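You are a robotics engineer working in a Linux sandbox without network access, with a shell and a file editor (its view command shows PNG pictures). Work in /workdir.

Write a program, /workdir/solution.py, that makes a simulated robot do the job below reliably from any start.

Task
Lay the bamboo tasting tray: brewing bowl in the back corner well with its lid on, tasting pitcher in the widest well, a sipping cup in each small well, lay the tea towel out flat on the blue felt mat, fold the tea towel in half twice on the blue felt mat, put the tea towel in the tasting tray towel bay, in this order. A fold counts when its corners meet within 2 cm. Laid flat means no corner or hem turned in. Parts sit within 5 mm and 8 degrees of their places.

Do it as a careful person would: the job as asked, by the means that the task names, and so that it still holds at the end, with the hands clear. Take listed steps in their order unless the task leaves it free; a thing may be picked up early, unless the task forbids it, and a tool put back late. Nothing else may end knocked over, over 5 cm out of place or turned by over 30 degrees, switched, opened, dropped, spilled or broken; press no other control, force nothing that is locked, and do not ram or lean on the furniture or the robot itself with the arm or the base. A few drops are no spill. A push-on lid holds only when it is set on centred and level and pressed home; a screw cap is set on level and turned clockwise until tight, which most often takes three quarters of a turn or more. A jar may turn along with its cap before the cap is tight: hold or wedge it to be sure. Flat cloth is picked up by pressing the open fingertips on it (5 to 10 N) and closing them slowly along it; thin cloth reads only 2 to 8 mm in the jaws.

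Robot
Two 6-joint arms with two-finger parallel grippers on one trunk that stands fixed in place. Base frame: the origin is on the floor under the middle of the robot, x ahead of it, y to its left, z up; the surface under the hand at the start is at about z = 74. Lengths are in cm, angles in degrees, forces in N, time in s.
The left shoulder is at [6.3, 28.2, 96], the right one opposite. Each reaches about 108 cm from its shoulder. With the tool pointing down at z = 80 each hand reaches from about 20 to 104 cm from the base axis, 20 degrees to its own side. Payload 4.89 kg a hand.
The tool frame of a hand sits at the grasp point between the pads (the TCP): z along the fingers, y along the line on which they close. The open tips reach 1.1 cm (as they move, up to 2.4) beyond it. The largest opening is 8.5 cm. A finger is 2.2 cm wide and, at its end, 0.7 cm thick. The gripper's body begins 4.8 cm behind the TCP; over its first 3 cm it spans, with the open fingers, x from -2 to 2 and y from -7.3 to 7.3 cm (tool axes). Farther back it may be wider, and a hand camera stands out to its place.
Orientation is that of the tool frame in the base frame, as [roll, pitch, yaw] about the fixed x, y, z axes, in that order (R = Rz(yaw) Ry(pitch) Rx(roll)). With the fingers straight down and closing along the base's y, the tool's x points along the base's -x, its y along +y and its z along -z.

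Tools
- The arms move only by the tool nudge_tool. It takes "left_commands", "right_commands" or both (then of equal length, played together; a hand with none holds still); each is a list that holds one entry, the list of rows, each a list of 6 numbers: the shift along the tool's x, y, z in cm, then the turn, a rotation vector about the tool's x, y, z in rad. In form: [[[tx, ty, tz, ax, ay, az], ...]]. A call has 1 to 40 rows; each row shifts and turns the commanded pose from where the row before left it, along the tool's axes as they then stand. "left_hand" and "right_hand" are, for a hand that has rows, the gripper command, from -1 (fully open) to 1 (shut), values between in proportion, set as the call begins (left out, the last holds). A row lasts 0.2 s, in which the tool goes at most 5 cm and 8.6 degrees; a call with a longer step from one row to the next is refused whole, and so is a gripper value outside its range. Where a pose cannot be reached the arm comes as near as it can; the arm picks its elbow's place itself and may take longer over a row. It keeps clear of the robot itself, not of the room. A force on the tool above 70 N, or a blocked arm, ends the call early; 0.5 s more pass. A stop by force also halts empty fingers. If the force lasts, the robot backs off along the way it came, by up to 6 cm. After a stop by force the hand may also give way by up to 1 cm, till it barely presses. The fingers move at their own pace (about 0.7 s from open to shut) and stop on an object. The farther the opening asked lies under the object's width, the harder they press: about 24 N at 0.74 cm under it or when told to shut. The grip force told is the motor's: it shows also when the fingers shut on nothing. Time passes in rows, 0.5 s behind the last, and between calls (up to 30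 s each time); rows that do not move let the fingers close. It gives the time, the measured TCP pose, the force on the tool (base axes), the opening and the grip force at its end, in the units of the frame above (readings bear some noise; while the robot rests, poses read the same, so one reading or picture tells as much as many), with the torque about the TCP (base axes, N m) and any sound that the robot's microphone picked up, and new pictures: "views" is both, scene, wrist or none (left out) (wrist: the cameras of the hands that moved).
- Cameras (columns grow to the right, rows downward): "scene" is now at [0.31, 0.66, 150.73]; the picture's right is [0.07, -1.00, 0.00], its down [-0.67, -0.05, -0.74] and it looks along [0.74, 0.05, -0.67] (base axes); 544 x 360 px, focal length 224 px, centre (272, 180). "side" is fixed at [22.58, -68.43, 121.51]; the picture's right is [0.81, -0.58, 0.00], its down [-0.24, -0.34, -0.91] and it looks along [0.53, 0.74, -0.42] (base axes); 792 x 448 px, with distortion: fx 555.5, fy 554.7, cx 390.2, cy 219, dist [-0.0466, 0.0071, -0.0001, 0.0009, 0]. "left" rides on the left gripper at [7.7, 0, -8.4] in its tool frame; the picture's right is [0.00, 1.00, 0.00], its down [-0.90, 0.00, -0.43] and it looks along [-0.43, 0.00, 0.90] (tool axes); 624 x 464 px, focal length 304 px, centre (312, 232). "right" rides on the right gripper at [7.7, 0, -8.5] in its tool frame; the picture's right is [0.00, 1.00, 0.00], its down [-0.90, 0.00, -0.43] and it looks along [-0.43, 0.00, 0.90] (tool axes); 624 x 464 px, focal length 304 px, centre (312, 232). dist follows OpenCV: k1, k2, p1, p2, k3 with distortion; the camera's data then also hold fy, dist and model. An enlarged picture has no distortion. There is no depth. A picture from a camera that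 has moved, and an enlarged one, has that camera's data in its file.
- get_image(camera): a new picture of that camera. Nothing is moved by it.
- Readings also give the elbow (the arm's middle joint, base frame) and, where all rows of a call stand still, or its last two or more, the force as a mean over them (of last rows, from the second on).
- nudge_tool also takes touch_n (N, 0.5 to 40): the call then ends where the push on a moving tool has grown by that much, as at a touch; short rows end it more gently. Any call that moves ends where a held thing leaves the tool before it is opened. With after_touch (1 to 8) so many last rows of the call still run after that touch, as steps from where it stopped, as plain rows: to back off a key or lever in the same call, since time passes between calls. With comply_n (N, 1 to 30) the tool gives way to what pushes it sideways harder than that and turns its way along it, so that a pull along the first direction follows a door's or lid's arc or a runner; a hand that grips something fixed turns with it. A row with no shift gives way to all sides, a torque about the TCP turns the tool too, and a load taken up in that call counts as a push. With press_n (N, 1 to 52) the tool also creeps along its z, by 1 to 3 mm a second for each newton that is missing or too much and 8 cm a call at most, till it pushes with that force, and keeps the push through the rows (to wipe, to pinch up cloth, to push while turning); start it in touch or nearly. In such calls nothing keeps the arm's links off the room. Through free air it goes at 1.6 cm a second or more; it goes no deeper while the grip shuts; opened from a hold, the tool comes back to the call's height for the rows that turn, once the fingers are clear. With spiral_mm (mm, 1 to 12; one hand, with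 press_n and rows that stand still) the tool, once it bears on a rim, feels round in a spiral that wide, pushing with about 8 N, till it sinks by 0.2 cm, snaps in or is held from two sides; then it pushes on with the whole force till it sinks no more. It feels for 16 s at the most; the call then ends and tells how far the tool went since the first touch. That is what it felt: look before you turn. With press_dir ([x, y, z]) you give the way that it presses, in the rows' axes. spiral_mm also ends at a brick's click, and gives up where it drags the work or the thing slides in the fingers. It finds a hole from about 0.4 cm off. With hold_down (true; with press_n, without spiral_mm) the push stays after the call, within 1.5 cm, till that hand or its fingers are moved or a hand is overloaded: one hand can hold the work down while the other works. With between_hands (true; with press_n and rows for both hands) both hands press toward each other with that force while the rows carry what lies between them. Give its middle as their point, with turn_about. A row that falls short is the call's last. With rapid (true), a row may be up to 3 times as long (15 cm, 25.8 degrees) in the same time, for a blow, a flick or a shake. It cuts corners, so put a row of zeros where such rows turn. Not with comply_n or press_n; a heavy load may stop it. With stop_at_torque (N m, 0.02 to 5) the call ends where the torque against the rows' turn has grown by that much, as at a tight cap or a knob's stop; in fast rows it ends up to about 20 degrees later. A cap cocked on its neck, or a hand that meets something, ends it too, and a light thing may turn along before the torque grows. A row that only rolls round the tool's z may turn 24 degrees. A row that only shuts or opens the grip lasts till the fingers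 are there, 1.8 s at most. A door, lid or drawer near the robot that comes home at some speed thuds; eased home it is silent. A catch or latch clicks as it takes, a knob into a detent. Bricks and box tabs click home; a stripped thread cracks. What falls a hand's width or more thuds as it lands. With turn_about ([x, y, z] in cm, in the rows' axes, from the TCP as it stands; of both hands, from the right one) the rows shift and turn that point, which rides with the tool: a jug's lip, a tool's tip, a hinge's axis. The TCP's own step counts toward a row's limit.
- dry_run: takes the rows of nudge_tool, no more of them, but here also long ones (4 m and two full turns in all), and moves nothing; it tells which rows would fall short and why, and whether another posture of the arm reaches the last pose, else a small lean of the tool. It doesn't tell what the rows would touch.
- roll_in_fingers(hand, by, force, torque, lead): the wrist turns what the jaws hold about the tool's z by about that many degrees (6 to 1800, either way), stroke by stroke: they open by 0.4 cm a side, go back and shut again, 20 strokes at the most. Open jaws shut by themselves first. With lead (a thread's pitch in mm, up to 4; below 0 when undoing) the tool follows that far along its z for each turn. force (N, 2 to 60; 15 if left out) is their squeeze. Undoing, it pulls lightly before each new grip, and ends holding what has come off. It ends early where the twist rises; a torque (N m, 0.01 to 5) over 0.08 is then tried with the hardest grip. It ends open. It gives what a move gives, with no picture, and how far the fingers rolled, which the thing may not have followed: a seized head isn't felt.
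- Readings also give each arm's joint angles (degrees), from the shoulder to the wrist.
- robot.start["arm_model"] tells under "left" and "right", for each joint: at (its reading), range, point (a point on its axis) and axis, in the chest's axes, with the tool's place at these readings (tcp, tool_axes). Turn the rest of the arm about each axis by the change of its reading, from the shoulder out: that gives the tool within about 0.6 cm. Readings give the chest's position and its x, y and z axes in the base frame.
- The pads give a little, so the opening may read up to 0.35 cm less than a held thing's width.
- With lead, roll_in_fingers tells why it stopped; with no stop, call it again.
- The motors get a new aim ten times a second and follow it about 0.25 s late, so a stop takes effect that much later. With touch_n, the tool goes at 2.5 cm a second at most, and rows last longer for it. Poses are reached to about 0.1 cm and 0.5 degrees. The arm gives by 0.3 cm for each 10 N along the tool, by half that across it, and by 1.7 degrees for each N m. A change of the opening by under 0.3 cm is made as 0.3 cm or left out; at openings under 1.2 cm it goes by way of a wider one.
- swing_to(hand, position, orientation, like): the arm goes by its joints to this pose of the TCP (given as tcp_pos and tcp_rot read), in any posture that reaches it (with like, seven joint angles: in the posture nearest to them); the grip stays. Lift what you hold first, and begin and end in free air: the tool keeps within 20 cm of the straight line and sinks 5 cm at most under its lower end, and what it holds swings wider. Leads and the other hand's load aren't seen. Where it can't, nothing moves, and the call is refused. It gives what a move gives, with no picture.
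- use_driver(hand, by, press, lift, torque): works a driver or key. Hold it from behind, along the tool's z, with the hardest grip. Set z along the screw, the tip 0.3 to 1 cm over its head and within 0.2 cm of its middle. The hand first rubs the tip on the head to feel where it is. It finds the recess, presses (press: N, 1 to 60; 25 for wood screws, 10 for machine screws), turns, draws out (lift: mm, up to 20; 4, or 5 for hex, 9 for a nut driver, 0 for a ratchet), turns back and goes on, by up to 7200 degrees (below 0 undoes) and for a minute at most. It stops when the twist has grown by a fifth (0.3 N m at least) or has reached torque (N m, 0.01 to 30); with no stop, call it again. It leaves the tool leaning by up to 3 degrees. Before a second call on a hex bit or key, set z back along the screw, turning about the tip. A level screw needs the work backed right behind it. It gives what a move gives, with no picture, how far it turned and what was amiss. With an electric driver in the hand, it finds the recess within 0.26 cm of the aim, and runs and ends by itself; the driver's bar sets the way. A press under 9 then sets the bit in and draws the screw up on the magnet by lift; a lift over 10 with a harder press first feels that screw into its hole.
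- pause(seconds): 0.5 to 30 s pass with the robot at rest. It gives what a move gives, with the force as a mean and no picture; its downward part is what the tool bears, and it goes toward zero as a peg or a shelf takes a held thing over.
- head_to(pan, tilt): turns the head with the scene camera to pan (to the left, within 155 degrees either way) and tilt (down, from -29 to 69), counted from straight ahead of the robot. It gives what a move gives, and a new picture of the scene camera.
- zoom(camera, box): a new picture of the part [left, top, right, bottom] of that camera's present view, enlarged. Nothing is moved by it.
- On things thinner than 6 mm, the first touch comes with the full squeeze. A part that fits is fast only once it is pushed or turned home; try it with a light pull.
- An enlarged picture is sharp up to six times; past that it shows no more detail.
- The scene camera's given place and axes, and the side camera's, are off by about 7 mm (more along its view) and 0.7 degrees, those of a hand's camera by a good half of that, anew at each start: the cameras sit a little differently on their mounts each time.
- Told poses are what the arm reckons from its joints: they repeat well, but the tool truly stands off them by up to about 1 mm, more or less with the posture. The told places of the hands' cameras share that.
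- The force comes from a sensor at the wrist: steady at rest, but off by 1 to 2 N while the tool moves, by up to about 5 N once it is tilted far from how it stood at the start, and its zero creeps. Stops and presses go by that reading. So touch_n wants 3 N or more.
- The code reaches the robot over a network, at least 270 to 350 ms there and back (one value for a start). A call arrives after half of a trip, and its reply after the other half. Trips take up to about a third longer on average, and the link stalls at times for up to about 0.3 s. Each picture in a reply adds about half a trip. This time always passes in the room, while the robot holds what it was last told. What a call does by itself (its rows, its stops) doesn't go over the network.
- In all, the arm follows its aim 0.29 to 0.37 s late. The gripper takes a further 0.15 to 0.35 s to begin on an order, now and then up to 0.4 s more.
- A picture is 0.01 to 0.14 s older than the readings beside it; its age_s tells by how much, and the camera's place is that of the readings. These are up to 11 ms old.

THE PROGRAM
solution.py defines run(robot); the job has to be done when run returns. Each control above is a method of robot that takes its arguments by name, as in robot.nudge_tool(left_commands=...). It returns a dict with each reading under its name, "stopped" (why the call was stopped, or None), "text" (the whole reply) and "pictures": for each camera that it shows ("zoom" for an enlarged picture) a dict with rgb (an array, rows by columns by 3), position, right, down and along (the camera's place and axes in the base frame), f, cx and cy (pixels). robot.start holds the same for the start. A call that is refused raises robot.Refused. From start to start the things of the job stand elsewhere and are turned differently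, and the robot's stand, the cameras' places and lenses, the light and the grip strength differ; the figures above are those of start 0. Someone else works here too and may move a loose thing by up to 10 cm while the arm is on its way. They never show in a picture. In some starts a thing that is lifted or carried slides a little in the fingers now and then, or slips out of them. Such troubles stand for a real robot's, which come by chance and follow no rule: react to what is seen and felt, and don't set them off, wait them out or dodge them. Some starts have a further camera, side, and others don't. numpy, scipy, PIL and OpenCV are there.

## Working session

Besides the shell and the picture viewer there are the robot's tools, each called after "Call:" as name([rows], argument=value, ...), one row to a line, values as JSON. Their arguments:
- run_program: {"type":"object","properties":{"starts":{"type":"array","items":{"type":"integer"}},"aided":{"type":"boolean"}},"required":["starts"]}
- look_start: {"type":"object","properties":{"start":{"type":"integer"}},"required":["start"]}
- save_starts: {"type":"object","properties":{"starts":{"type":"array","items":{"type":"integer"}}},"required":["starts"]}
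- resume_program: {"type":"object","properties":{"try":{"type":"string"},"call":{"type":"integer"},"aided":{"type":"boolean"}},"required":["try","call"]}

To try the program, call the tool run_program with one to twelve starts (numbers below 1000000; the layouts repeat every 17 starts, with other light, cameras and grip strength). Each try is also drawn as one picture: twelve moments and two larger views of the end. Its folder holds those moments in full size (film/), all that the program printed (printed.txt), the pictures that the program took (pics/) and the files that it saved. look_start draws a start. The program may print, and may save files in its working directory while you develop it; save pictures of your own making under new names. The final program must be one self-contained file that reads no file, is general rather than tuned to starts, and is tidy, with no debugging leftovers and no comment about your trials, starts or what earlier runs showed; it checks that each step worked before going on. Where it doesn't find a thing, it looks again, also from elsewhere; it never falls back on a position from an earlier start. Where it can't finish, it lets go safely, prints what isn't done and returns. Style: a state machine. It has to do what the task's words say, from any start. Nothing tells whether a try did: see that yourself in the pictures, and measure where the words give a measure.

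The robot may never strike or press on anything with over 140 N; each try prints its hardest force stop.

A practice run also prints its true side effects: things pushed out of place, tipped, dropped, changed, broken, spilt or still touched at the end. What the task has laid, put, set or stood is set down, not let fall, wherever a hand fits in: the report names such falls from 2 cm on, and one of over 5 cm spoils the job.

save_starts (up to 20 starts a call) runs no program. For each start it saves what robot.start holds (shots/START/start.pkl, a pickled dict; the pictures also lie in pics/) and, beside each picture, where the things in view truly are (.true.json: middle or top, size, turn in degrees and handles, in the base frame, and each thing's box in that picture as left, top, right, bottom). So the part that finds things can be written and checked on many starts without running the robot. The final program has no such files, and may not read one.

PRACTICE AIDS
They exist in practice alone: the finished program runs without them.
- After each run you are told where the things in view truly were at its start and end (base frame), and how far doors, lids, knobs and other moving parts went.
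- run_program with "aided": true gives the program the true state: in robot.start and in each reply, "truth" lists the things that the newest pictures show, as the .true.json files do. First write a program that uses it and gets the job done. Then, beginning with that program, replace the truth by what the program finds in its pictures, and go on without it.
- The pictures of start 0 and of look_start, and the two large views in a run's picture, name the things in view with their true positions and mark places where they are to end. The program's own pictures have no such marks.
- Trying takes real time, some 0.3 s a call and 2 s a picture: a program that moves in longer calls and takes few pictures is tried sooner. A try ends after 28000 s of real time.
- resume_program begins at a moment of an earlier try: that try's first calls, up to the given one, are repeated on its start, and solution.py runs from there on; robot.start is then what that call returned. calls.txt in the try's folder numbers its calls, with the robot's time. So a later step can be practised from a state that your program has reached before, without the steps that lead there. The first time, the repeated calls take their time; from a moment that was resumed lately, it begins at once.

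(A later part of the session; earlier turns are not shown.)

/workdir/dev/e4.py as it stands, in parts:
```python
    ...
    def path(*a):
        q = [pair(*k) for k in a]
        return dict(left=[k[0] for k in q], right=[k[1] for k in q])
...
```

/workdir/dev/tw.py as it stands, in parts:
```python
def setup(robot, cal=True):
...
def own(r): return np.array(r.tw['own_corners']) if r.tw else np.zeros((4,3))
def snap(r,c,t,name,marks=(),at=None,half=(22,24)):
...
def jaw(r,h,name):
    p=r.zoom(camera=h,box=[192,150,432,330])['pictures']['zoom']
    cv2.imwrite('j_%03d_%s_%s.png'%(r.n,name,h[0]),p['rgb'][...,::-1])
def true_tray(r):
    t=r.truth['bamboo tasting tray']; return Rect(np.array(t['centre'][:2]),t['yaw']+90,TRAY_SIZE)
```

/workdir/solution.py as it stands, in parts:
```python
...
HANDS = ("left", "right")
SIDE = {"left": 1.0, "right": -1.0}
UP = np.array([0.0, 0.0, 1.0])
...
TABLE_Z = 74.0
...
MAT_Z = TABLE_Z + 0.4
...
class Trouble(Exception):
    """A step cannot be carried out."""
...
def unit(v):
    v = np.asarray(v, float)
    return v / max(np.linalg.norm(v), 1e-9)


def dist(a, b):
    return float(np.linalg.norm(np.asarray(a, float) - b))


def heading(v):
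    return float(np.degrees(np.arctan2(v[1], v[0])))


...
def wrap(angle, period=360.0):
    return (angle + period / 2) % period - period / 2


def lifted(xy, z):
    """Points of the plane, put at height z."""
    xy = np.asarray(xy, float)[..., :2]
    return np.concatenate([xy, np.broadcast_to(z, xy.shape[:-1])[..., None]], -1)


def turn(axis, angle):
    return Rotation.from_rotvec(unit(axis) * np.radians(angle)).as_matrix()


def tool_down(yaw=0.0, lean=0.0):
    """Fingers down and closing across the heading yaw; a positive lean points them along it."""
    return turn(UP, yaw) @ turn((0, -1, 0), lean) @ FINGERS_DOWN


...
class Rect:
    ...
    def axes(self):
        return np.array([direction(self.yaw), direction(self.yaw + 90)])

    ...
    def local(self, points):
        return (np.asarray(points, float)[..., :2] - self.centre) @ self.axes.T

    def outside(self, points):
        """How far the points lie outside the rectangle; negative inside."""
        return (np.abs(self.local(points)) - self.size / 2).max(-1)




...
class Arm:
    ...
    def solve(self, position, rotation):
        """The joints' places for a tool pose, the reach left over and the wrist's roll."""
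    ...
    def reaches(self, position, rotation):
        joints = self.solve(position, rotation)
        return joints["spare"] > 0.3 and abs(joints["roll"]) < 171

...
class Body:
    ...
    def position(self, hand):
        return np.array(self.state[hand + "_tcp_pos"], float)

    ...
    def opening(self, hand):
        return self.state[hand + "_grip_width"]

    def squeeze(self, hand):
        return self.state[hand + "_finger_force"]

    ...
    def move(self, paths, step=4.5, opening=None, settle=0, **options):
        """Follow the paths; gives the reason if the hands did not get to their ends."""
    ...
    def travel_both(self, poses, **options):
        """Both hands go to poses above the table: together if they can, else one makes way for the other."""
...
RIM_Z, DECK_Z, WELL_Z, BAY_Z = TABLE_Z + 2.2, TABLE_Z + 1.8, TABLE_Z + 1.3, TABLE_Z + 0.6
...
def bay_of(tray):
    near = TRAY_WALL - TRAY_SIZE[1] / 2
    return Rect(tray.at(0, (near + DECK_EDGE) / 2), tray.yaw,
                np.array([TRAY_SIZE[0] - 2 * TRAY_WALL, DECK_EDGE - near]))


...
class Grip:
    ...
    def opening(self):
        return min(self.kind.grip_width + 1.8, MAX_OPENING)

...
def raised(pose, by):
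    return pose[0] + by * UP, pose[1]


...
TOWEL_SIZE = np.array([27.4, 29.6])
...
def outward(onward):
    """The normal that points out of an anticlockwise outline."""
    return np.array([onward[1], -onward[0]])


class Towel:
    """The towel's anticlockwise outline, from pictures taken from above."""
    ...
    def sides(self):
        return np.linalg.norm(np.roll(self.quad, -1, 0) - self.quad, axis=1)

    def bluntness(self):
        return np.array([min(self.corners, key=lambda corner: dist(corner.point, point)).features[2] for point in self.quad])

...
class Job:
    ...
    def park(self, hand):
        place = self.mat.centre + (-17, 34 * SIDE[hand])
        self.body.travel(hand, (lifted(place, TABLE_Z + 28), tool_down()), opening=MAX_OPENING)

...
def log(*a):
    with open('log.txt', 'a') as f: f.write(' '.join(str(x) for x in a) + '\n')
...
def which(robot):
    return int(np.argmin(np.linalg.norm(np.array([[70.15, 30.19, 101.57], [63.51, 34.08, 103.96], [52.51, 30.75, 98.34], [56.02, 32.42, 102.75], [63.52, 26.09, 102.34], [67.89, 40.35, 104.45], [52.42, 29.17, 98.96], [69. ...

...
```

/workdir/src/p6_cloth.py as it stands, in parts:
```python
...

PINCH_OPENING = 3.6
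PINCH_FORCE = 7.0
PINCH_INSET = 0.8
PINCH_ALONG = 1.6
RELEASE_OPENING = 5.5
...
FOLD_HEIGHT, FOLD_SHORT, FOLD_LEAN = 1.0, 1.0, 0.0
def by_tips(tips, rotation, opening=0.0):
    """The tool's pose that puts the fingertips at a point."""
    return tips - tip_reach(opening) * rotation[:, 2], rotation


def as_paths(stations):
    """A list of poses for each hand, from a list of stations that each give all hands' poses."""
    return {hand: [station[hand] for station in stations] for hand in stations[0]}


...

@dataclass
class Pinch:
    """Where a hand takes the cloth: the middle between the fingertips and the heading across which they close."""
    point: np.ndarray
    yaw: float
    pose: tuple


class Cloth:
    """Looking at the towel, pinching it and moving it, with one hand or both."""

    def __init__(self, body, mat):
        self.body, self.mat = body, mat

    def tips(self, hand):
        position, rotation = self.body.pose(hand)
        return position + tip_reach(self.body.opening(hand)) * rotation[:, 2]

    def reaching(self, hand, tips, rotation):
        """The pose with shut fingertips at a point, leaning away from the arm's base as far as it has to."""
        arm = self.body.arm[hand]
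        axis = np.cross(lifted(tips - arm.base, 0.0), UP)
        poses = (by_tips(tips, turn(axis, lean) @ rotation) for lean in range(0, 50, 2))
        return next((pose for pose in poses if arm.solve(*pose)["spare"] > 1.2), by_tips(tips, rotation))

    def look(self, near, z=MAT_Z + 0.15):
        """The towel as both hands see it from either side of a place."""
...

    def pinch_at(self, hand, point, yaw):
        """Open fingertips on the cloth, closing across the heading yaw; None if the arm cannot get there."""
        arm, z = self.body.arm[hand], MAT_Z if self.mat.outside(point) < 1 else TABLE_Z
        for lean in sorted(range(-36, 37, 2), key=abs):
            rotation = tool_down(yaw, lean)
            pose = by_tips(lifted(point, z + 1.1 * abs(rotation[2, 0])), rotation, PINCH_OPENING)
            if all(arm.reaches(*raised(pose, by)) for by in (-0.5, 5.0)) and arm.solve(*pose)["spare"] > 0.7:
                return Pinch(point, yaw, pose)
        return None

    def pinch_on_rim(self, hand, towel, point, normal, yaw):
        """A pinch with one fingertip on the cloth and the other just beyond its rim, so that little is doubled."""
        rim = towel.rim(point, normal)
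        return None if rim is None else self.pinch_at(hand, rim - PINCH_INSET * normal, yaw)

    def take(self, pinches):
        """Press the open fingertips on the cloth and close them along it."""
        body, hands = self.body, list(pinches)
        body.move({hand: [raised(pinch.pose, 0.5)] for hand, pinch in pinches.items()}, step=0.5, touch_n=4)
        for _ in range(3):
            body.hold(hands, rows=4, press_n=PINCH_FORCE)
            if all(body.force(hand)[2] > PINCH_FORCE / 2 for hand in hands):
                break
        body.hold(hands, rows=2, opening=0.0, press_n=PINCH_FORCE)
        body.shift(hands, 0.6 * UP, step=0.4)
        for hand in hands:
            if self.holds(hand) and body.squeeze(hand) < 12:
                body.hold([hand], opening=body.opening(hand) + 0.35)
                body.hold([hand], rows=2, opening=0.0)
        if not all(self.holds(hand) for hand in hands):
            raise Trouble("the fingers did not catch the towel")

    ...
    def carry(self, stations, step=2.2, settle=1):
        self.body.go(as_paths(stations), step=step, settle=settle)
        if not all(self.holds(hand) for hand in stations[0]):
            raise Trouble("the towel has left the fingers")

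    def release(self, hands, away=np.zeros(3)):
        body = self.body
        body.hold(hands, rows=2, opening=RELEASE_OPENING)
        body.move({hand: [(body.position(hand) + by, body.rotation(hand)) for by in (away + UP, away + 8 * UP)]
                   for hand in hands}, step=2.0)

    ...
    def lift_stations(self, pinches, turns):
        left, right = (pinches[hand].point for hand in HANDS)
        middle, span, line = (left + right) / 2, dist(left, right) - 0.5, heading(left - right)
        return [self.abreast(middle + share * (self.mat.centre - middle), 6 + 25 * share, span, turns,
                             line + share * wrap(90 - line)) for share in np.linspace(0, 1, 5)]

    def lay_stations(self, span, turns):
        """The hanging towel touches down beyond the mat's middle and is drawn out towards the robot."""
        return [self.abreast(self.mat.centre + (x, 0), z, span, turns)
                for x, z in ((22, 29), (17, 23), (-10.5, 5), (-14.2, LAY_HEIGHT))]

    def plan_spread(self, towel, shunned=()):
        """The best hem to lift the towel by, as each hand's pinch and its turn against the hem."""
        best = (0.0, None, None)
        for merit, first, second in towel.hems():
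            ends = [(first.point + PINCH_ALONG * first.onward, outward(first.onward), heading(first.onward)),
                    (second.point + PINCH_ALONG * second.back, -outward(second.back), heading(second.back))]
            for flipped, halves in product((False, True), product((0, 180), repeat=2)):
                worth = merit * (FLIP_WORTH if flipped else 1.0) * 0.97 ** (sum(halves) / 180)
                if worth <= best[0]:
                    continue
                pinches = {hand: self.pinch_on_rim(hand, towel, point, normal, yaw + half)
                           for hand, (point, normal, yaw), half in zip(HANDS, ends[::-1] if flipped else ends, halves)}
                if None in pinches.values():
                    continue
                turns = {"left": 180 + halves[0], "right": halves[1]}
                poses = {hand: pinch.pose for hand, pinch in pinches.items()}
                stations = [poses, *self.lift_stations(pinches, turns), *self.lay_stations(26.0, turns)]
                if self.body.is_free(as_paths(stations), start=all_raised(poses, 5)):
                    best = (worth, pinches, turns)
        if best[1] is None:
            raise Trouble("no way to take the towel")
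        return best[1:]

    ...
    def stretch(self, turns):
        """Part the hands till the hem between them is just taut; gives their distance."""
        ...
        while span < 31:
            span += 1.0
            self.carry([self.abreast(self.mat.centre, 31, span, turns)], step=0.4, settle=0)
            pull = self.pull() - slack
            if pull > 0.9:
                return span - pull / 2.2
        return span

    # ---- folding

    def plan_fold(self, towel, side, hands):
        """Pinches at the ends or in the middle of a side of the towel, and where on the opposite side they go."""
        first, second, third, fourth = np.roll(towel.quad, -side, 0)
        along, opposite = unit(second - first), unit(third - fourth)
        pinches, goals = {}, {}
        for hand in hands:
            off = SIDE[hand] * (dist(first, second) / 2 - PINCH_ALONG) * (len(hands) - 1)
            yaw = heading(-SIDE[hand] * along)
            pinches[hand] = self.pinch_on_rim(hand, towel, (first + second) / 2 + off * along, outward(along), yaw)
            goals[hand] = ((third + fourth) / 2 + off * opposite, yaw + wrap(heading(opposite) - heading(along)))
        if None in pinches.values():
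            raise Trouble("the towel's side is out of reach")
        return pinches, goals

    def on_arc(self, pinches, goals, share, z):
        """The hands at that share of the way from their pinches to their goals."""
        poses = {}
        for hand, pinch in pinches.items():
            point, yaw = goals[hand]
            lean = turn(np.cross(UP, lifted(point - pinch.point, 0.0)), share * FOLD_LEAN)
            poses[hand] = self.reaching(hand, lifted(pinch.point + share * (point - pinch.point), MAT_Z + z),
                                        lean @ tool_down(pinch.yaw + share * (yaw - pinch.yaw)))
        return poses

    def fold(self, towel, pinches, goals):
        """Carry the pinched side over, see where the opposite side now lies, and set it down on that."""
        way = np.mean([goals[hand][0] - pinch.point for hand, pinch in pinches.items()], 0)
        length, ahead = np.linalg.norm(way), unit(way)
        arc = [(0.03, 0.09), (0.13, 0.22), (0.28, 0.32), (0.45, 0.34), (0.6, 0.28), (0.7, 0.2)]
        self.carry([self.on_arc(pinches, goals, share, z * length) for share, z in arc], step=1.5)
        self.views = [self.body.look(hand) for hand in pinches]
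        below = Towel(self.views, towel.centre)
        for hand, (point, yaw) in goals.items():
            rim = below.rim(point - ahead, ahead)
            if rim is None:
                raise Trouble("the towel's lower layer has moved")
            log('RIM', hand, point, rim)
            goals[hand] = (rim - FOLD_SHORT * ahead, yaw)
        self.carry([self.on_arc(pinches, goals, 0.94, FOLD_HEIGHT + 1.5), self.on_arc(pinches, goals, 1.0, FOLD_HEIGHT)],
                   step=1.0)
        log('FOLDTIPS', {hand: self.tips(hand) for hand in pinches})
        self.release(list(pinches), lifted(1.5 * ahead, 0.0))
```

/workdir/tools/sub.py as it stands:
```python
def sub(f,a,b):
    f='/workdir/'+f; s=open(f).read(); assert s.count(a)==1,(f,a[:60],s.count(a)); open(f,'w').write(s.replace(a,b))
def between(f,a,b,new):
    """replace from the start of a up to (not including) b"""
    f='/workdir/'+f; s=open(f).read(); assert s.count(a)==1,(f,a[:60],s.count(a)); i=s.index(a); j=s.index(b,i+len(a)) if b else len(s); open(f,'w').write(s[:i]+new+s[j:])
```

```bash
cd /workdir; cat tools/sub.py tools/exp.sh; python - <<'EOF'
import sys; sys.path.insert(0,'tools')
from sub import *
f='src/p6_cloth.py'
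s=open(f).read()
i=s.index('    # ---- folding')
s=s[:i]+'''    # ---- folding

    def plan_fold(self, towel, side, hands, along, bite):
        """Pinches that far from the ends of a side of the towel, and the corners that these ends are to meet."""
        first, second, third, fourth = np.roll(towel.quad, -side, 0)
        pinches, ends = {}, {}
        for hand in hands:
            start, end = (second, third) if hand == "left" else (first, fourth)
            inward = SIDE[hand] * unit(first - second)
            pinches[hand] = self.pinch_on_rim(hand, towel, start + along * inward, outward(unit(second - first)),
                                              heading(inward), bite)
            ends[hand] = (end, SIDE[hand] * unit(fourth - third))
        if None in pinches.values():
            raise Trouble("the towel's side is out of reach")
        return pinches, ends

    def on_arc(self, pinches, goals, share, z):
        """The hands at that share of the way from their pinches to their goals."""
        poses = {}
        for hand, pinch in pinches.items():
            point, yaw = goals[hand]
            lean = turn(np.cross(UP, lifted(point - pinch.point, 0.0)), share * FOLD_LEAN)
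            poses[hand] = self.reaching(hand, lifted(pinch.point + share * (point - pinch.point), MAT_Z + z),
                                        lean @ tool_down(pinch.yaw + share * wrap(yaw - pinch.yaw)))
        return poses

    @staticmethod
    def fold_goals(pinches, ends, along):
        """Where the fingertips are to end; two hands stay as far apart as they took the cloth."""
        points = {hand: end + along * inward for hand, (end, inward) in ends.items()}
        if len(points) == 2:
            middle, line = np.mean(list(points.values()), 0), unit(points["left"] - points["right"])
            span = dist(pinches["left"].point, pinches["right"].point) - 0.4
            points = {hand: middle + SIDE[hand] * span / 2 * line for hand in HANDS}
        return {hand: (point + FOLD_SHORT * unit(pinches[hand].point - point), heading(ends[hand][1]))
                for hand, point in points.items()}

    def fold(self, pinches, ends, along):
        """Carry the pinched side over, see where the opposite side now lies, and set it down on that."""
        goals = self.fold_goals(pinches, ends, along)
        way = np.mean([goals[hand][0] - pinch.point for hand, pinch in pinches.items()], 0)
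        length, ahead = np.linalg.norm(way), unit(way)
        arc = [(0.03, 0.09), (0.13, 0.22), (0.28, 0.32), (0.45, 0.34), (0.6, 0.28), (0.7, 0.2)]
        self.carry([self.on_arc(pinches, goals, share, z * length) for share, z in arc], step=1.5)
        for hand, (end, inward) in ends.items():
            outline = Towel([self.body.look(hand)], end + 4 * (inward - ahead)).outline
            corner = outline[np.argmax(outline @ (ahead - inward))]
            log('RIM', hand, end, corner)
            if dist(corner, end) > 5:
                raise Trouble("the towel's lower layer has moved")
            ends[hand] = (corner, inward)
        goals = self.fold_goals(pinches, ends, along)
        self.carry([self.on_arc(pinches, goals, 0.94, FOLD_HEIGHT + 1.5), self.on_arc(pinches, goals, 1.0, FOLD_HEIGHT)],
                   step=1.0)
        dev_hook('FOLDTIPS', pinches)
        self.release(list(pinches), lifted(1.5 * ahead, 0.0))
'''
open(f,'w').write(s)
sub(f,'''PINCH_OPENING = 3.6
PINCH_FORCE = 7.0
PINCH_INSET = 0.8
''','''PINCH_FORCE = 7.0
''')
sub(f,'''@dataclass
class Pinch:
    """Where a hand takes the cloth: the middle between the fingertips and the heading across which they close."""
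    point: np.ndarray
    yaw: float
    pose: tuple
''','''@dataclass
class Bite:
    """How much cloth a pinch takes: its opening, how far inside the rim it is centred, and its tilt to the rim."""
    opening: float
    inset: float
    tilt: float = 0.0


SPREAD_BITE = Bite(3.6, 0.8)


@dataclass
class Pinch:
    """Where a hand takes the cloth: the middle between the fingertips and the heading across which they close."""
    point: np.ndarray
    yaw: float
    pose: tuple
    opening: float
''')
between(f,'    def pinch_at(self','    def take(self','''    def pinch_on_rim(self, hand, towel, point, normal, yaw, bite):
        """Open fingertips astride the cloth's rim, closing across the heading yaw; None if the arm cannot get there."""
        arm, rim = self.body.arm[hand], towel.rim(point, normal)
        if rim is None:
            return None
        point = rim - bite.inset * normal
        z = MAT_Z if self.mat.outside(point) < 1 else TABLE_Z
        for lean in sorted(range(-36, 37, 2), key=abs):
            rotation = turn(np.cross(UP, lifted(normal, 0.0)), bite.tilt) @ tool_down(yaw, lean)
            pose = by_tips(lifted(point, z + 1.1 * abs(rotation[2, 0])), rotation, bite.opening)
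            if all(arm.reaches(*raised(pose, by)) for by in (-0.5, 5.0)) and arm.solve(*pose)["spare"] > 0.7:
                return Pinch(point, yaw, pose, bite.opening)
        return None

''')
sub(f,"self.pinch_on_rim(hand, towel, point, normal, yaw + half)","self.pinch_on_rim(hand, towel, point, normal, yaw + half, SPREAD_BITE)")
EOF
sed -n '/def pinch_on_rim/,/def take/p' src/p6_cloth.py
cat > dev/e13.py <<'EOF'
import traceback
def isflat(t):
    return t.area>.95*TOWEL_SIZE.prod() and t.bluntness().max()<1.2
def hover(c,P): c.body.travel_both({h:raised(p.pose,5) for h,p in P.items()},opening=next(iter(P.values())).opening)
G_={}
def dev_hook(name,pinches):
    r,c=G_['r'],G_['c']; r.get_image(camera='left')
    log(name,{h:c.tips(h) for h in pinches},own(r).tolist())
def spread(r,c):
    b=c.body; near=np.array([77.4,-31.9])
    for it in range(5):
        t=c.look(near); near=t.centre
        if isflat(t) or it==4: snap(r,c,t,f'it{it}',at=near); break
        P,turns=c.plan_spread(t); snap(r,c,t,f'it{it}',[p.point for p in P.values()],at=near)
        log('PLAN',{h:(p.point,round(p.yaw)) for h,p in P.items()},turns)
        try:
            hover(c,P); c.take(P); log('PINCH',[(b.opening(h),b.squeeze(h)) for h in HANDS])
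            c.carry(c.lift_stations(P,turns),step=2.5); span=c.stretch(turns)
            near=c.mat.centre; c.carry(c.lay_stations(span,turns))
        except Trouble as e:
            log('TROUBLE',e,[(b.opening(h),b.squeeze(h)) for h in HANDS])
            if b.position('left')[2]>85: b.move(as_paths(c.lay_stations(22,turns)),step=2.5); near=c.mat.centre
        c.release(HANDS)
    return t
def grab(r,j,c,t,side,hands,along,bite,name):
    b=c.body
    for k in range(3):
        P,E=c.plan_fold(t,side,hands,along,bite)
        if len(hands)==1: j.park('right')
        hover(c,P)
        try: c.take(P); ok=True
        except Trouble: ok=False
        for h in hands: jaw(r,h,name)
        log('GRAB',name,ok,[(b.opening(h),b.squeeze(h)) for h in hands],{h:p.point for h,p in P.items()},own(r).tolist())
        if ok: return t,P,E
        c.release(hands); t=c.look(t.centre)
    raise Trouble('no grab')
def stow(r,j,c,t,bite):
    b=c.body; n=t.box.axes[1]
    t,P,E=grab(r,j,c,t,1,['left'],t.sides[1]/2,bite,'st')
    tray=true_tray(r); bay=bay_of(tray); p=P['left']; yaw=p.yaw+wrap(tray.yaw-t.box.yaw)
    def at(xy,z,yaw): return {'left':c.reaching('left',lifted(xy,z),tool_down(yaw))}
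    S=[at(p.point,MAT_Z+3,p.yaw),at(p.point-3*n,MAT_Z+17,p.yaw),at(bay.at(0,-8),MAT_Z+17,yaw),at(bay.at(0,-6),BAY_Z+12,yaw),at(bay.at(0,1),BAY_Z+7,yaw),at(bay.at(0,5),BAY_Z+1.6,yaw)]
    c.carry(S[:3],step=1.5); r.get_image(camera='scene'); log('HANG',own(r).tolist(),r.tw['top_z'],c.tips('left'))
    c.carry(S[3:],step=1.2); c.release(['left'])
    t=c.look(bay.centre,BAY_Z+.5); snap(r,c,t,'bay',at=bay.centre); log('BAY',bay.local(own(r)).tolist())
def gaps(r):
    O=own(r); return {f'{a}{b}':round(dist(O[a],O[b]),1) for a,b in combinations(range(4),2) if dist(O[a],O[b])<9}
def run(robot):
    try: run2(robot)
    except Exception: log('CRASH',traceback.format_exc()[-500:])
def run2(robot):
    global FOLD_HEIGHT,FOLD_SHORT,FOLD_LEAN
    v=which(robot); r,j,b,c=setup(robot); G_.update(r=r,c=c)
    bite=[Bite(3.6,1.4),Bite(4.4,1.2),Bite(3.6,2.2)][v%3]; along=[1.6,5.][v//3%2]; FOLD_HEIGHT,FOLD_LEAN=[(1.2,0),(2.2,35)][v//6]
    bite2=[Bite(5.,1.4,0),Bite(5.,1.4,3)][v%2]; FOLD_SHORT=1.5
    log("VARIANT",bite,along,FOLD_HEIGHT,FOLD_LEAN,bite2)
    t=spread(r,c)
    if not isflat(t): return
    for k,(hands,al,bt) in enumerate(((HANDS,along,bite),(['left'],6.,bite2))):
        t,P,E=grab(r,j,c,t,k,hands,al,bt,f'f{k}'); n=t.box.axes[k]
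        c.fold(P,E,al); FOLD_HEIGHT+=.4
        t=c.look(t.centre-n*7); snap(r,c,t,f'fold{k}'); log('GAPS',gaps(r))
    stow(r,j,c,t,Bite(6.,1.8,[0,4][v%2])); log('GAPS',gaps(r))
EOF
tools/exp.sh dev/tw.py dev/e13.py; python -c "import ast;ast.parse(open('solution.py').read())"; grep -n "PINCH_OPENING\|PINCH_INSET\|pinch_at" solution.py
```

```text
def sub(f,a,b):
    f='/workdir/'+f; s=open(f).read(); assert s.count(a)==1,(f,a[:60],s.count(a)); open(f,'w').write(s.replace(a,b))
def between(f,a,b,new):
    """replace from the start of a up to (not including) b"""
    f='/workdir/'+f; s=open(f).read(); assert s.count(a)==1,(f,a[:60],s.count(a)); i=s.index(a); j=s.index(b,i+len(a)) if b else len(s); open(f,'w').write(s[:i]+new+s[j:])
#!/bin/bash
# exp.sh file... : all src, plus helpers and the experiment
cd /workdir; cat src/p*.py dev/dbg.py "$@" > solution.py; python3 -m py_compile solution.py && date
    def pinch_on_rim(self, hand, towel, point, normal, yaw, bite):
        """Open fingertips astride the cloth's rim, closing across the heading yaw; None if the arm cannot get there."""
        arm, rim = self.body.arm[hand], towel.rim(point, normal)
        if rim is None:
            return None
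        point = rim - bite.inset * normal
        z = MAT_Z if self.mat.outside(point) < 1 else TABLE_Z
        for lean in sorted(range(-36, 37, 2), key=abs):
            rotation = turn(np.cross(UP, lifted(normal, 0.0)), bite.tilt) @ tool_down(yaw, lean)
            pose = by_tips(lifted(point, z + 1.1 * abs(rotation[2, 0])), rotation, bite.opening)
            if all(arm.reaches(*raised(pose, by)) for by in (-0.5, 5.0)) and arm.solve(*pose)["spare"] > 0.7:
                return Pinch(point, yaw, pose, bite.opening)
        return None

    def take(self, pinches):
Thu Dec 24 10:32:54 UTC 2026
```

Call:
run_program(starts=[0,1,2,3,4,5,6,7,8,9,10,11], aided=true)

```text
start 0: the program ran to its end; ended at 195 s after 95 calls; force stops 0; side effects: none; picture: runs/021_start0/film.png
truly, at the start (base frame, cm): bamboo tasting tray middle [73.7, 30.3, 75.1], turned -91.0 degrees; brewing bowl middle [91.9, 48.8, 76.4], turned -7.0 degrees; tasting pitcher middle [90.9, 25.2, 76.4], turned -3.0 degrees; sipping cup middle [91.5, 16.2, 75.4], turned 2.0 degrees; sipping cup middle [104.1, 18.1, 75.4], turned -13.0 degrees; brewing bowl lid middle [96.8, 34.3, 75.3], turned 4.0 degrees; tea towel middle [77.4, -31.9, 75.4], its own corners [[80.0, -33.5, 74.1], [85.5, -37.3, 74.1], [72.6, -39.1, 74.1], [66.9, -22.2, 74.7]], 37% lying open; blue felt mat top [81.0, -5.5, 74.4], turned -90.0 degrees; tasting tray towel bay top [73.6, 23.5, 74.6], turned -91.0 degrees; bamboo size sign middle [74.0, -56.0, 80.9], turned -85.0 degrees
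truly, at the end (base frame, cm): bamboo tasting tray middle [73.7, 30.3, 75.1], turned -91.0 degrees; brewing bowl middle [91.9, 48.8, 76.4], turned -7.0 degrees; tasting pitcher middle [90.9, 25.2, 76.4], turned -3.0 degrees; sipping cup middle [91.5, 16.2, 75.4], turned 2.0 degrees; sipping cup middle [104.1, 18.1, 75.4], turned -13.0 degrees; brewing bowl lid middle [96.8, 34.3, 75.3], turned 4.0 degrees; tea towel middle [74.9, 19.1, 76.0], its own corners [[67.8, 9.2, 76.1], [81.0, 4.6, 75.4], [70.4, 13.2, 75.2], [68.0, 28.4, 74.7]], 39% lying open; blue felt mat top [81.0, -5.5, 74.4], turned -90.0 degrees; tasting tray towel bay top [73.6, 23.5, 74.6], turned -91.0 degrees

start 1: the program ran to its end; ended at 209 s after 97 calls; force stops 0; side effects: none; picture: runs/021_start1/film.png
truly, at the start (base frame, cm): bamboo tasting tray middle [72.2, 36.6, 75.1], turned -86.0 degrees; brewing bowl middle [93.8, 48.5, 76.4], turned 17.0 degrees; tasting pitcher middle [94.2, 27.5, 76.4], turned -7.0 degrees; sipping cup middle [89.0, 16.7, 75.4], turned 9.0 degrees; sipping cup middle [104.8, 15.4, 75.4], turned -21.0 degrees; brewing bowl lid middle [96.0, 35.7, 75.3], turned 3.0 degrees; tea towel middle [77.4, -31.9, 75.4], its own corners [[80.0, -33.5, 74.1], [85.5, -37.3, 74.1], [72.6, -39.1, 74.1], [66.9, -22.2, 74.7]], 37% lying open; blue felt mat top [81.0, -5.5, 74.4], turned -90.0 degrees; tasting tray towel bay top [72.7, 29.8, 74.6], turned -86.0 degrees; bamboo size sign middle [74.0, -56.0, 80.9], turned -85.0 degrees; folded green t-shirt middle [74.3, -55.7, 77.1], turned -89.0 degrees; folded green t-shirt middle [75.4, -56.4, 75.0], turned -91.0 degrees
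truly, at the end (base frame, cm): bamboo tasting tray middle [72.2, 36.6, 75.1], turned -86.0 degrees; brewing bowl middle [93.8, 48.5, 76.4], turned 17.0 degrees; tasting pitcher middle [94.2, 27.5, 76.4], turned -7.0 degrees; sipping cup middle [89.0, 16.7, 75.4], turned 9.0 degrees; sipping cup middle [104.8, 15.4, 75.4], turned -21.0 degrees; brewing bowl lid middle [96.0, 35.7, 75.3], turned 3.0 degrees; tea towel middle [74.8, 26.1, 76.4], its own corners [[68.4, 15.0, 75.4], [82.2, 13.5, 74.7], [71.0, 24.4, 74.7], [69.3, 34.2, 74.7]], 35% lying open; blue felt mat top [81.0, -5.5, 74.4], turned -90.0 degrees; tasting tray towel bay top [72.7, 29.8, 74.6], turned -86.0 degrees

start 2: the program ran to its end; ended at 200 s after 97 calls; force stops 0; side effects: none; picture: runs/021_start2/film.png
truly, at the start (base frame, cm): bamboo tasting tray middle [74.0, 32.7, 75.1], turned -86.0 degrees; brewing bowl middle [93.2, 45.3, 76.4], turned 11.0 degrees; tasting pitcher middle [94.6, 27.7, 76.4], turned -10.0 degrees; sipping cup middle [90.8, 19.5, 75.4], turned -14.0 degrees; sipping cup middle [101.0, 17.4, 75.4], turned 21.0 degrees; brewing bowl lid middle [96.8, 35.9, 75.3], turned 2.0 degrees; tea towel middle [77.4, -31.9, 75.4], its own corners [[80.0, -33.5, 74.1], [85.5, -37.3, 74.1], [72.6, -39.1, 74.1], [66.9, -22.2, 74.7]], 37% lying open; blue felt mat top [81.0, -5.5, 74.4], turned -90.0 degrees; tasting tray towel bay top [74.4, 25.9, 74.6], turned -86.0 degrees
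truly, at the end (base frame, cm): bamboo tasting tray middle [74.0, 32.7, 75.1], turned -86.0 degrees; brewing bowl middle [93.2, 45.3, 76.4], turned 11.0 degrees; tasting pitcher middle [94.6, 27.7, 76.4], turned -10.0 degrees; sipping cup middle [90.8, 19.5, 75.4], turned -14.0 degrees; sipping cup middle [101.0, 17.4, 75.4], turned 21.0 degrees; brewing bowl lid middle [96.8, 35.9, 75.3], turned 2.0 degrees; tea towel middle [75.9, 22.4, 76.3], its own corners [[70.6, 14.1, 79.4], [80.4, 12.1, 75.0], [74.0, 15.5, 75.6], [69.5, 29.8, 74.7]], 30% lying open; blue felt mat top [81.0, -5.5, 74.4], turned -90.0 degrees; tasting tray towel bay top [74.4, 25.9, 74.6], turned -86.0 degrees

start 3: the program ran to its end; ended at 195 s after 94 calls; force stops 0; side effects: none; picture: runs/021_start3/film.png
truly, at the start (base frame, cm): bamboo tasting tray middle [72.8, 36.4, 75.1], turned -96.0 degrees; brewing bowl middle [94.2, 49.5, 76.4], turned -22.0 degrees; tasting pitcher middle [92.6, 27.2, 76.4], turned -4.0 degrees; sipping cup middle [91.0, 15.9, 75.4], turned 3.0 degrees; sipping cup middle [103.6, 7.7, 75.4], turned -34.0 degrees; brewing bowl lid middle [95.3, 38.0, 75.3], turned -14.0 degrees; tea towel middle [77.4, -31.9, 75.4], its own corners [[80.0, -33.5, 74.1], [85.5, -37.3, 74.1], [72.6, -39.1, 74.1], [66.9, -22.2, 74.7]], 37% lying open; blue felt mat top [81.0, -5.5, 74.4], turned -90.0 degrees; tasting tray towel bay top [72.1, 29.6, 74.6], turned -96.0 degrees; bamboo size sign middle [74.0, -56.0, 80.9], turned -85.0 degrees; folded green t-shirt middle [74.3, -55.7, 77.1], turned -89.0 degrees; folded green t-shirt middle [75.4, -56.4, 75.0], turned -91.0 degrees
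truly, at the end (base frame, cm): bamboo tasting tray middle [72.8, 36.4, 75.1], turned -96.0 degrees; brewing bowl middle [94.2, 49.5, 76.4], turned -22.0 degrees; tasting pitcher middle [92.6, 27.2, 76.4], turned -4.0 degrees; sipping cup middle [91.0, 15.9, 75.4], turned 3.0 degrees; sipping cup middle [103.6, 7.7, 75.4], turned -34.0 degrees; brewing bowl lid middle [95.3, 38.0, 75.3], turned -14.0 degrees; tea towel middle [72.4, 31.9, 75.6], its own corners [[68.3, 24.5, 74.7], [69.8, 27.5, 75.5], [66.7, 28.9, 74.7], [65.8, 26.9, 77.0]], 24% lying open; blue felt mat top [81.0, -5.5, 74.4], turned -90.0 degrees; tasting tray towel bay top [72.1, 29.6, 74.6], turned -96.0 degrees

start 4: the program ran to its end; ended at 194 s after 91 calls; force stops 0; side effects: none; picture: runs/021_start4/film.png
truly, at the start (base frame, cm): bamboo tasting tray middle [71.6, 35.5, 75.1], turned -88.0 degrees; brewing bowl middle [101.4, 36.8, 76.4], turned -3.0 degrees; tasting pitcher middle [87.8, 26.3, 76.4], turned 12.0 degrees; sipping cup middle [91.0, 16.3, 75.4], turned 5.0 degrees; sipping cup middle [96.4, 24.9, 75.4], turned -22.0 degrees; brewing bowl lid middle [91.4, 40.0, 75.3], turned 3.0 degrees; tea towel middle [77.4, -31.9, 75.4], its own corners [[80.0, -33.5, 74.1], [85.5, -37.3, 74.1], [72.6, -39.1, 74.1], [66.9, -22.2, 74.7]], 37% lying open; blue felt mat top [81.0, -5.5, 74.4], turned -90.0 degrees; tasting tray towel bay top [71.8, 28.7, 74.6], turned -88.0 degrees; bamboo size sign middle [74.0, -56.0, 80.9], turned -85.0 degrees; folded green t-shirt middle [74.3, -55.7, 77.1], turned -89.0 degrees; folded green t-shirt middle [75.4, -56.4, 75.0], turned -91.0 degrees
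truly, at the end (base frame, cm): bamboo tasting tray middle [71.6, 35.5, 75.1], turned -88.0 degrees; brewing bowl middle [101.4, 36.8, 76.4], turned -3.0 degrees; tasting pitcher middle [87.8, 26.3, 76.4], turned 12.0 degrees; sipping cup middle [91.0, 16.3, 75.4], turned 5.0 degrees; sipping cup middle [96.4, 24.9, 75.4], turned -22.0 degrees; brewing bowl lid middle [91.4, 40.0, 75.3], turned 3.0 degrees; tea towel middle [72.0, 28.9, 75.5], its own corners [[68.6, 21.5, 77.0], [67.0, 22.0, 77.3], [69.2, 24.5, 74.7], [64.8, 31.1, 74.7]], 26% lying open; blue felt mat top [81.0, -5.5, 74.4], turned -90.0 degrees; tasting tray towel bay top [71.8, 28.7, 74.6], turned -88.0 degrees

start 5: the program ran to its end; ended at 210 s after 97 calls; force stops 0; side effects: none; picture: runs/021_start5/film.png
truly, at the start (base frame, cm): bamboo tasting tray middle [73.3, 36.4, 75.1], turned -94.0 degrees; brewing bowl middle [97.3, 47.7, 76.4], turned 16.0 degrees; tasting pitcher middle [94.0, 28.0, 76.4], turned 0.0 degrees; sipping cup middle [91.6, 17.1, 75.4], turned 4.0 degrees; sipping cup middle [100.4, 19.0, 75.4], turned 5.0 degrees; brewing bowl lid middle [97.5, 35.9, 75.3], turned 3.0 degrees; tea towel middle [77.4, -31.9, 75.4], its own corners [[80.0, -33.5, 74.1], [85.5, -37.3, 74.1], [72.6, -39.1, 74.1], [66.9, -22.2, 74.7]], 37% lying open; blue felt mat top [81.0, -5.5, 74.4], turned -90.0 degrees; tasting tray towel bay top [72.8, 29.6, 74.6], turned -94.0 degrees
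truly, at the end (base frame, cm): bamboo tasting tray middle [73.3, 36.4, 75.1], turned -94.0 degrees; brewing bowl middle [97.3, 47.7, 76.4], turned 16.0 degrees; tasting pitcher middle [94.0, 28.0, 76.4], turned 0.0 degrees; sipping cup middle [91.6, 17.1, 75.4], turned 4.0 degrees; sipping cup middle [100.4, 19.0, 75.4], turned 5.0 degrees; brewing bowl lid middle [97.5, 35.9, 75.3], turned 3.0 degrees; tea towel middle [72.6, 30.8, 75.5], its own corners [[64.8, 24.1, 74.7], [68.7, 25.4, 76.1], [69.7, 26.5, 74.7], [64.6, 32.8, 74.7]], 27% lying open; blue felt mat top [81.0, -5.5, 74.4], turned -90.0 degrees; tasting tray towel bay top [72.8, 29.6, 74.6], turned -94.0 degrees

start 6: the program ran to its end; ended at 196 s after 94 calls; force stops 0; side effects: none; picture: runs/021_start6/film.png
truly, at the start (base frame, cm): bamboo tasting tray middle [72.8, 34.3, 75.1], turned -91.0 degrees; brewing bowl middle [97.0, 44.5, 76.4], turned -24.0 degrees; tasting pitcher middle [93.6, 26.7, 76.4], turned 4.0 degrees; sipping cup middle [89.1, 18.6, 75.4], turned -23.0 degrees; sipping cup middle [103.5, 18.4, 75.4], turned -5.0 degrees; brewing bowl lid middle [95.8, 35.2, 75.3], turned 4.0 degrees; tea towel middle [77.4, -31.9, 75.4], its own corners [[80.0, -33.5, 74.1], [85.5, -37.3, 74.1], [72.6, -39.1, 74.1], [66.9, -22.2, 74.7]], 37% lying open; blue felt mat top [81.0, -5.5, 74.4], turned -90.0 degrees; tasting tray towel bay top [72.6, 27.5, 74.6], turned -91.0 degrees; bamboo size sign middle [74.0, -56.0, 80.9], turned -85.0 degrees; folded green t-shirt middle [74.3, -55.7, 77.1], turned -89.0 degrees
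truly, at the end (base frame, cm): bamboo tasting tray middle [72.8, 34.3, 75.1], turned -91.0 degrees; brewing bowl middle [97.0, 44.5, 76.4], turned -24.0 degrees; tasting pitcher middle [93.6, 26.7, 76.4], turned 4.0 degrees; sipping cup middle [89.1, 18.6, 75.4], turned -23.0 degrees; sipping cup middle [103.5, 18.4, 75.4], turned -5.0 degrees; brewing bowl lid middle [95.8, 35.2, 75.3], turned 4.0 degrees; tea towel middle [72.7, 22.7, 76.0], its own corners [[68.8, 12.0, 76.3], [72.4, 8.6, 75.9], [64.9, 19.2, 74.8], [64.6, 33.2, 74.7]], 36% lying open; blue felt mat top [81.0, -5.5, 74.4], turned -90.0 degrees; tasting tray towel bay top [72.6, 27.5, 74.6], turned -91.0 degrees

start 7: the program ran to its end; ended at 195 s after 94 calls; force stops 0; side effects: none; picture: runs/021_start7/film.png
truly, at the start (base frame, cm): bamboo tasting tray middle [74.0, 35.4, 75.1], turned -88.0 degrees; brewing bowl middle [92.3, 44.0, 76.4], turned 4.0 degrees; tasting pitcher middle [91.5, 27.5, 76.4], turned -6.0 degrees; sipping cup middle [90.3, 15.4, 75.4], turned -2.0 degrees; sipping cup middle [104.9, 16.1, 75.4], turned 22.0 degrees; brewing bowl lid middle [94.0, 35.7, 75.3], turned -6.0 degrees; tea towel middle [77.4, -31.9, 75.4], its own corners [[80.0, -33.5, 74.1], [85.5, -37.3, 74.1], [72.6, -39.1, 74.1], [66.9, -22.2, 74.7]], 37% lying open; blue felt mat top [81.0, -5.5, 74.4], turned -90.0 degrees; tasting tray towel bay top [74.2, 28.6, 74.6], turned -88.0 degrees
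truly, at the end (base frame, cm): bamboo tasting tray middle [74.0, 35.4, 75.1], turned -88.0 degrees; brewing bowl middle [92.3, 44.0, 76.4], turned 4.0 degrees; tasting pitcher middle [91.5, 27.5, 76.4], turned -6.0 degrees; sipping cup middle [90.3, 15.4, 75.4], turned -2.0 degrees; sipping cup middle [104.9, 16.1, 75.4], turned 22.0 degrees; brewing bowl lid middle [94.0, 35.7, 75.3], turned -6.0 degrees; tea towel middle [76.0, 24.4, 76.2], its own corners [[74.6, 13.8, 76.5], [81.2, 11.6, 74.8], [70.3, 16.8, 76.4], [67.2, 34.0, 74.7]], 33% lying open; blue felt mat top [81.0, -5.5, 74.4], turned -90.0 degrees; tasting tray towel bay top [74.2, 28.6, 74.6], turned -88.0 degrees

start 8: the program ran to its end; ended at 234 s after 112 calls; force stops 0; side effects: none; picture: runs/021_start8/film.png
truly, at the start (base frame, cm): bamboo tasting tray middle [74.0, 32.0, 75.1], turned -90.0 degrees; brewing bowl middle [96.0, 47.1, 76.4], turned -3.0 degrees; tasting pitcher middle [91.9, 27.1, 76.4], turned -2.0 degrees; sipping cup middle [91.3, 14.8, 75.4], turned -3.0 degrees; sipping cup middle [100.4, 12.9, 75.4], turned 26.0 degrees; brewing bowl lid middle [92.5, 35.7, 75.3], turned 27.0 degrees; tea towel middle [77.4, -31.9, 75.4], its own corners [[80.0, -33.5, 74.1], [85.5, -37.3, 74.1], [72.6, -39.1, 74.1], [66.9, -22.2, 74.7]], 37% lying open; blue felt mat top [81.0, -5.5, 74.4], turned -90.0 degrees; tasting tray towel bay top [74.0, 25.2, 74.6], turned -90.0 degrees; bamboo size sign middle [74.0, -56.0, 80.9], turned -85.0 degrees; folded green t-shirt middle [74.3, -55.7, 77.1], turned -89.0 degrees; folded green t-shirt middle [75.4, -56.4, 75.0], turned -91.0 degrees
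truly, at the end (base frame, cm): bamboo tasting tray middle [74.0, 32.0, 75.1], turned -90.0 degrees; brewing bowl middle [96.0, 47.1, 76.4], turned -3.0 degrees; tasting pitcher middle [91.9, 27.1, 76.4], turned -2.0 degrees; sipping cup middle [91.3, 14.8, 75.4], turned -3.0 degrees; sipping cup middle [100.4, 12.9, 75.4], turned 26.0 degrees; brewing bowl lid middle [92.5, 35.7, 75.3], turned 27.0 degrees; tea towel middle [73.2, 26.5, 75.5], its own corners [[65.0, 25.2, 75.5], [70.5, 18.6, 75.4], [69.6, 20.4, 76.1], [68.3, 22.1, 74.7]], 25% lying open; blue felt mat top [81.0, -5.5, 74.4], turned -90.0 degrees; tasting tray towel bay top [74.0, 25.2, 74.6], turned -90.0 degrees

start 9: the program ran to its end; ended at 188 s after 96 calls; force stops 0; side effects: none; picture: runs/021_start9/film.png
truly, at the start (base frame, cm): bamboo tasting tray middle [74.6, 33.8, 75.1], turned -89.0 degrees; brewing bowl middle [97.5, 47.7, 76.4], turned -1.0 degrees; tasting pitcher middle [94.3, 27.3, 76.4], turned -4.0 degrees; sipping cup middle [91.3, 14.4, 75.4], turned -11.0 degrees; sipping cup middle [101.4, 19.7, 75.4], turned -2.0 degrees; brewing bowl lid middle [91.2, 39.7, 75.3], turned 1.0 degrees; tea towel middle [77.4, -31.9, 75.4], its own corners [[80.0, -33.5, 74.1], [85.5, -37.3, 74.1], [72.6, -39.1, 74.1], [66.9, -22.2, 74.7]], 37% lying open; blue felt mat top [81.0, -5.5, 74.4], turned -90.0 degrees; tasting tray towel bay top [74.7, 27.0, 74.6], turned -89.0 degrees
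truly, at the end (base frame, cm): bamboo tasting tray middle [74.6, 33.8, 75.1], turned -89.0 degrees; brewing bowl middle [97.5, 47.7, 76.4], turned -1.0 degrees; tasting pitcher middle [94.3, 27.3, 76.4], turned -4.0 degrees; sipping cup middle [91.3, 14.4, 75.4], turned -11.0 degrees; sipping cup middle [101.4, 19.7, 75.4], turned -2.0 degrees; brewing bowl lid middle [91.2, 39.7, 75.3], turned 1.0 degrees; tea towel middle [76.2, 22.2, 76.1], its own corners [[69.2, 13.7, 76.3], [78.9, 7.2, 74.8], [70.7, 14.8, 76.1], [69.4, 35.9, 74.7]], 39% lying open; blue felt mat top [81.0, -5.5, 74.4], turned -90.0 degrees; tasting tray towel bay top [74.7, 27.0, 74.6], turned -89.0 degrees

start 10: the program ran to its end; ended at 189 s after 91 calls; force stops 0; side effects: none; picture: runs/021_start10/film.png
truly, at the start (base frame, cm): bamboo tasting tray middle [72.3, 32.0, 75.1], turned -94.0 degrees; brewing bowl middle [94.5, 45.7, 76.4], turned 5.0 degrees; tasting pitcher middle [90.5, 24.4, 76.4], turned -9.0 degrees; sipping cup middle [89.6, 16.9, 75.4], turned -2.0 degrees; sipping cup middle [99.0, 15.8, 75.4], turned 11.0 degrees; brewing bowl lid middle [96.7, 35.4, 75.3], turned -15.0 degrees; tea towel middle [77.4, -31.9, 75.4], its own corners [[80.0, -33.5, 74.1], [85.5, -37.3, 74.1], [72.6, -39.1, 74.1], [66.9, -22.2, 74.7]], 37% lying open; blue felt mat top [81.0, -5.5, 74.4], turned -90.0 degrees; tasting tray towel bay top [71.8, 25.2, 74.6], turned -94.0 degrees
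truly, at the end (base frame, cm): bamboo tasting tray middle [72.3, 32.0, 75.1], turned -94.0 degrees; brewing bowl middle [94.5, 45.7, 76.4], turned 5.0 degrees; tasting pitcher middle [90.5, 24.4, 76.4], turned -9.0 degrees; sipping cup middle [89.6, 16.9, 75.4], turned -2.0 degrees; sipping cup middle [99.0, 15.8, 75.4], turned 11.0 degrees; brewing bowl lid middle [96.7, 35.4, 75.3], turned -15.0 degrees; tea towel middle [70.5, -13.1, 75.0], its own corners [[64.1, -18.2, 76.3], [62.8, -20.9, 74.5], [62.3, -17.6, 74.4], [66.1, -20.2, 74.5]], 29% lying open; blue felt mat top [81.0, -5.5, 74.4], turned -90.0 degrees; tasting tray towel bay top [71.8, 25.2, 74.6], turned -94.0 degrees; bamboo size sign middle [74.0, -56.0, 80.9], turned -85.0 degrees; folded green t-shirt middle [74.3, -55.7, 77.1], turned -89.0 degrees; folded green t-shirt middle [75.4, -56.4, 75.0], turned -91.0 degrees; lacquer tray middle [94.5, -55.0, 74.6], turned -90.0 degrees

start 11: the program ran to its end; ended at 195 s after 95 calls; force stops 0; side effects: none; picture: runs/021_start11/film.png
truly, at the start (base frame, cm): bamboo tasting tray middle [73.4, 36.6, 75.1], turned -89.0 degrees; brewing bowl middle [98.4, 43.9, 76.4], turned 2.0 degrees; tasting pitcher middle [94.1, 27.2, 76.4], turned -5.0 degrees; sipping cup middle [90.1, 15.4, 75.4], turned -16.0 degrees; sipping cup middle [102.1, 9.8, 75.4], turned -13.0 degrees; brewing bowl lid middle [90.5, 35.5, 75.3], turned 1.0 degrees; tea towel middle [77.4, -31.9, 75.4], its own corners [[80.0, -33.5, 74.1], [85.5, -37.3, 74.1], [72.6, -39.1, 74.1], [66.9, -22.2, 74.7]], 37% lying open; blue felt mat top [81.0, -5.5, 74.4], turned -90.0 degrees; tasting tray towel bay top [73.6, 29.8, 74.6], turned -89.0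 degrees; bamboo size sign middle [74.0, -56.0, 80.9], turned -85.0 degrees; folded green t-shirt middle [74.3, -55.7, 77.1], turned -89.0 degrees; folded green t-shirt middle [75.4, -56.4, 75.0], turned -91.0 degrees
truly, at the end (base frame, cm): bamboo tasting tray middle [73.4, 36.6, 75.1], turned -89.0 degrees; brewing bowl middle [98.4, 43.9, 76.4], turned 2.0 degrees; tasting pitcher middle [94.1, 27.2, 76.4], turned -5.0 degrees; sipping cup middle [90.1, 15.4, 75.4], turned -16.0 degrees; sipping cup middle [102.1, 9.8, 75.4], turned -13.0 degrees; brewing bowl lid middle [90.5, 35.5, 75.3], turned 1.0 degrees; tea towel middle [74.4, 31.8, 76.0], its own corners [[68.3, 23.5, 74.7], [75.0, 27.8, 76.6], [71.4, 26.1, 75.4], [68.9, 26.1, 76.9]], 22% lying open; blue felt mat top [81.0, -5.5, 74.4], turned -90.0 degrees; tasting tray towel bay top [73.6, 29.8, 74.6], turned -89.0 degrees
```

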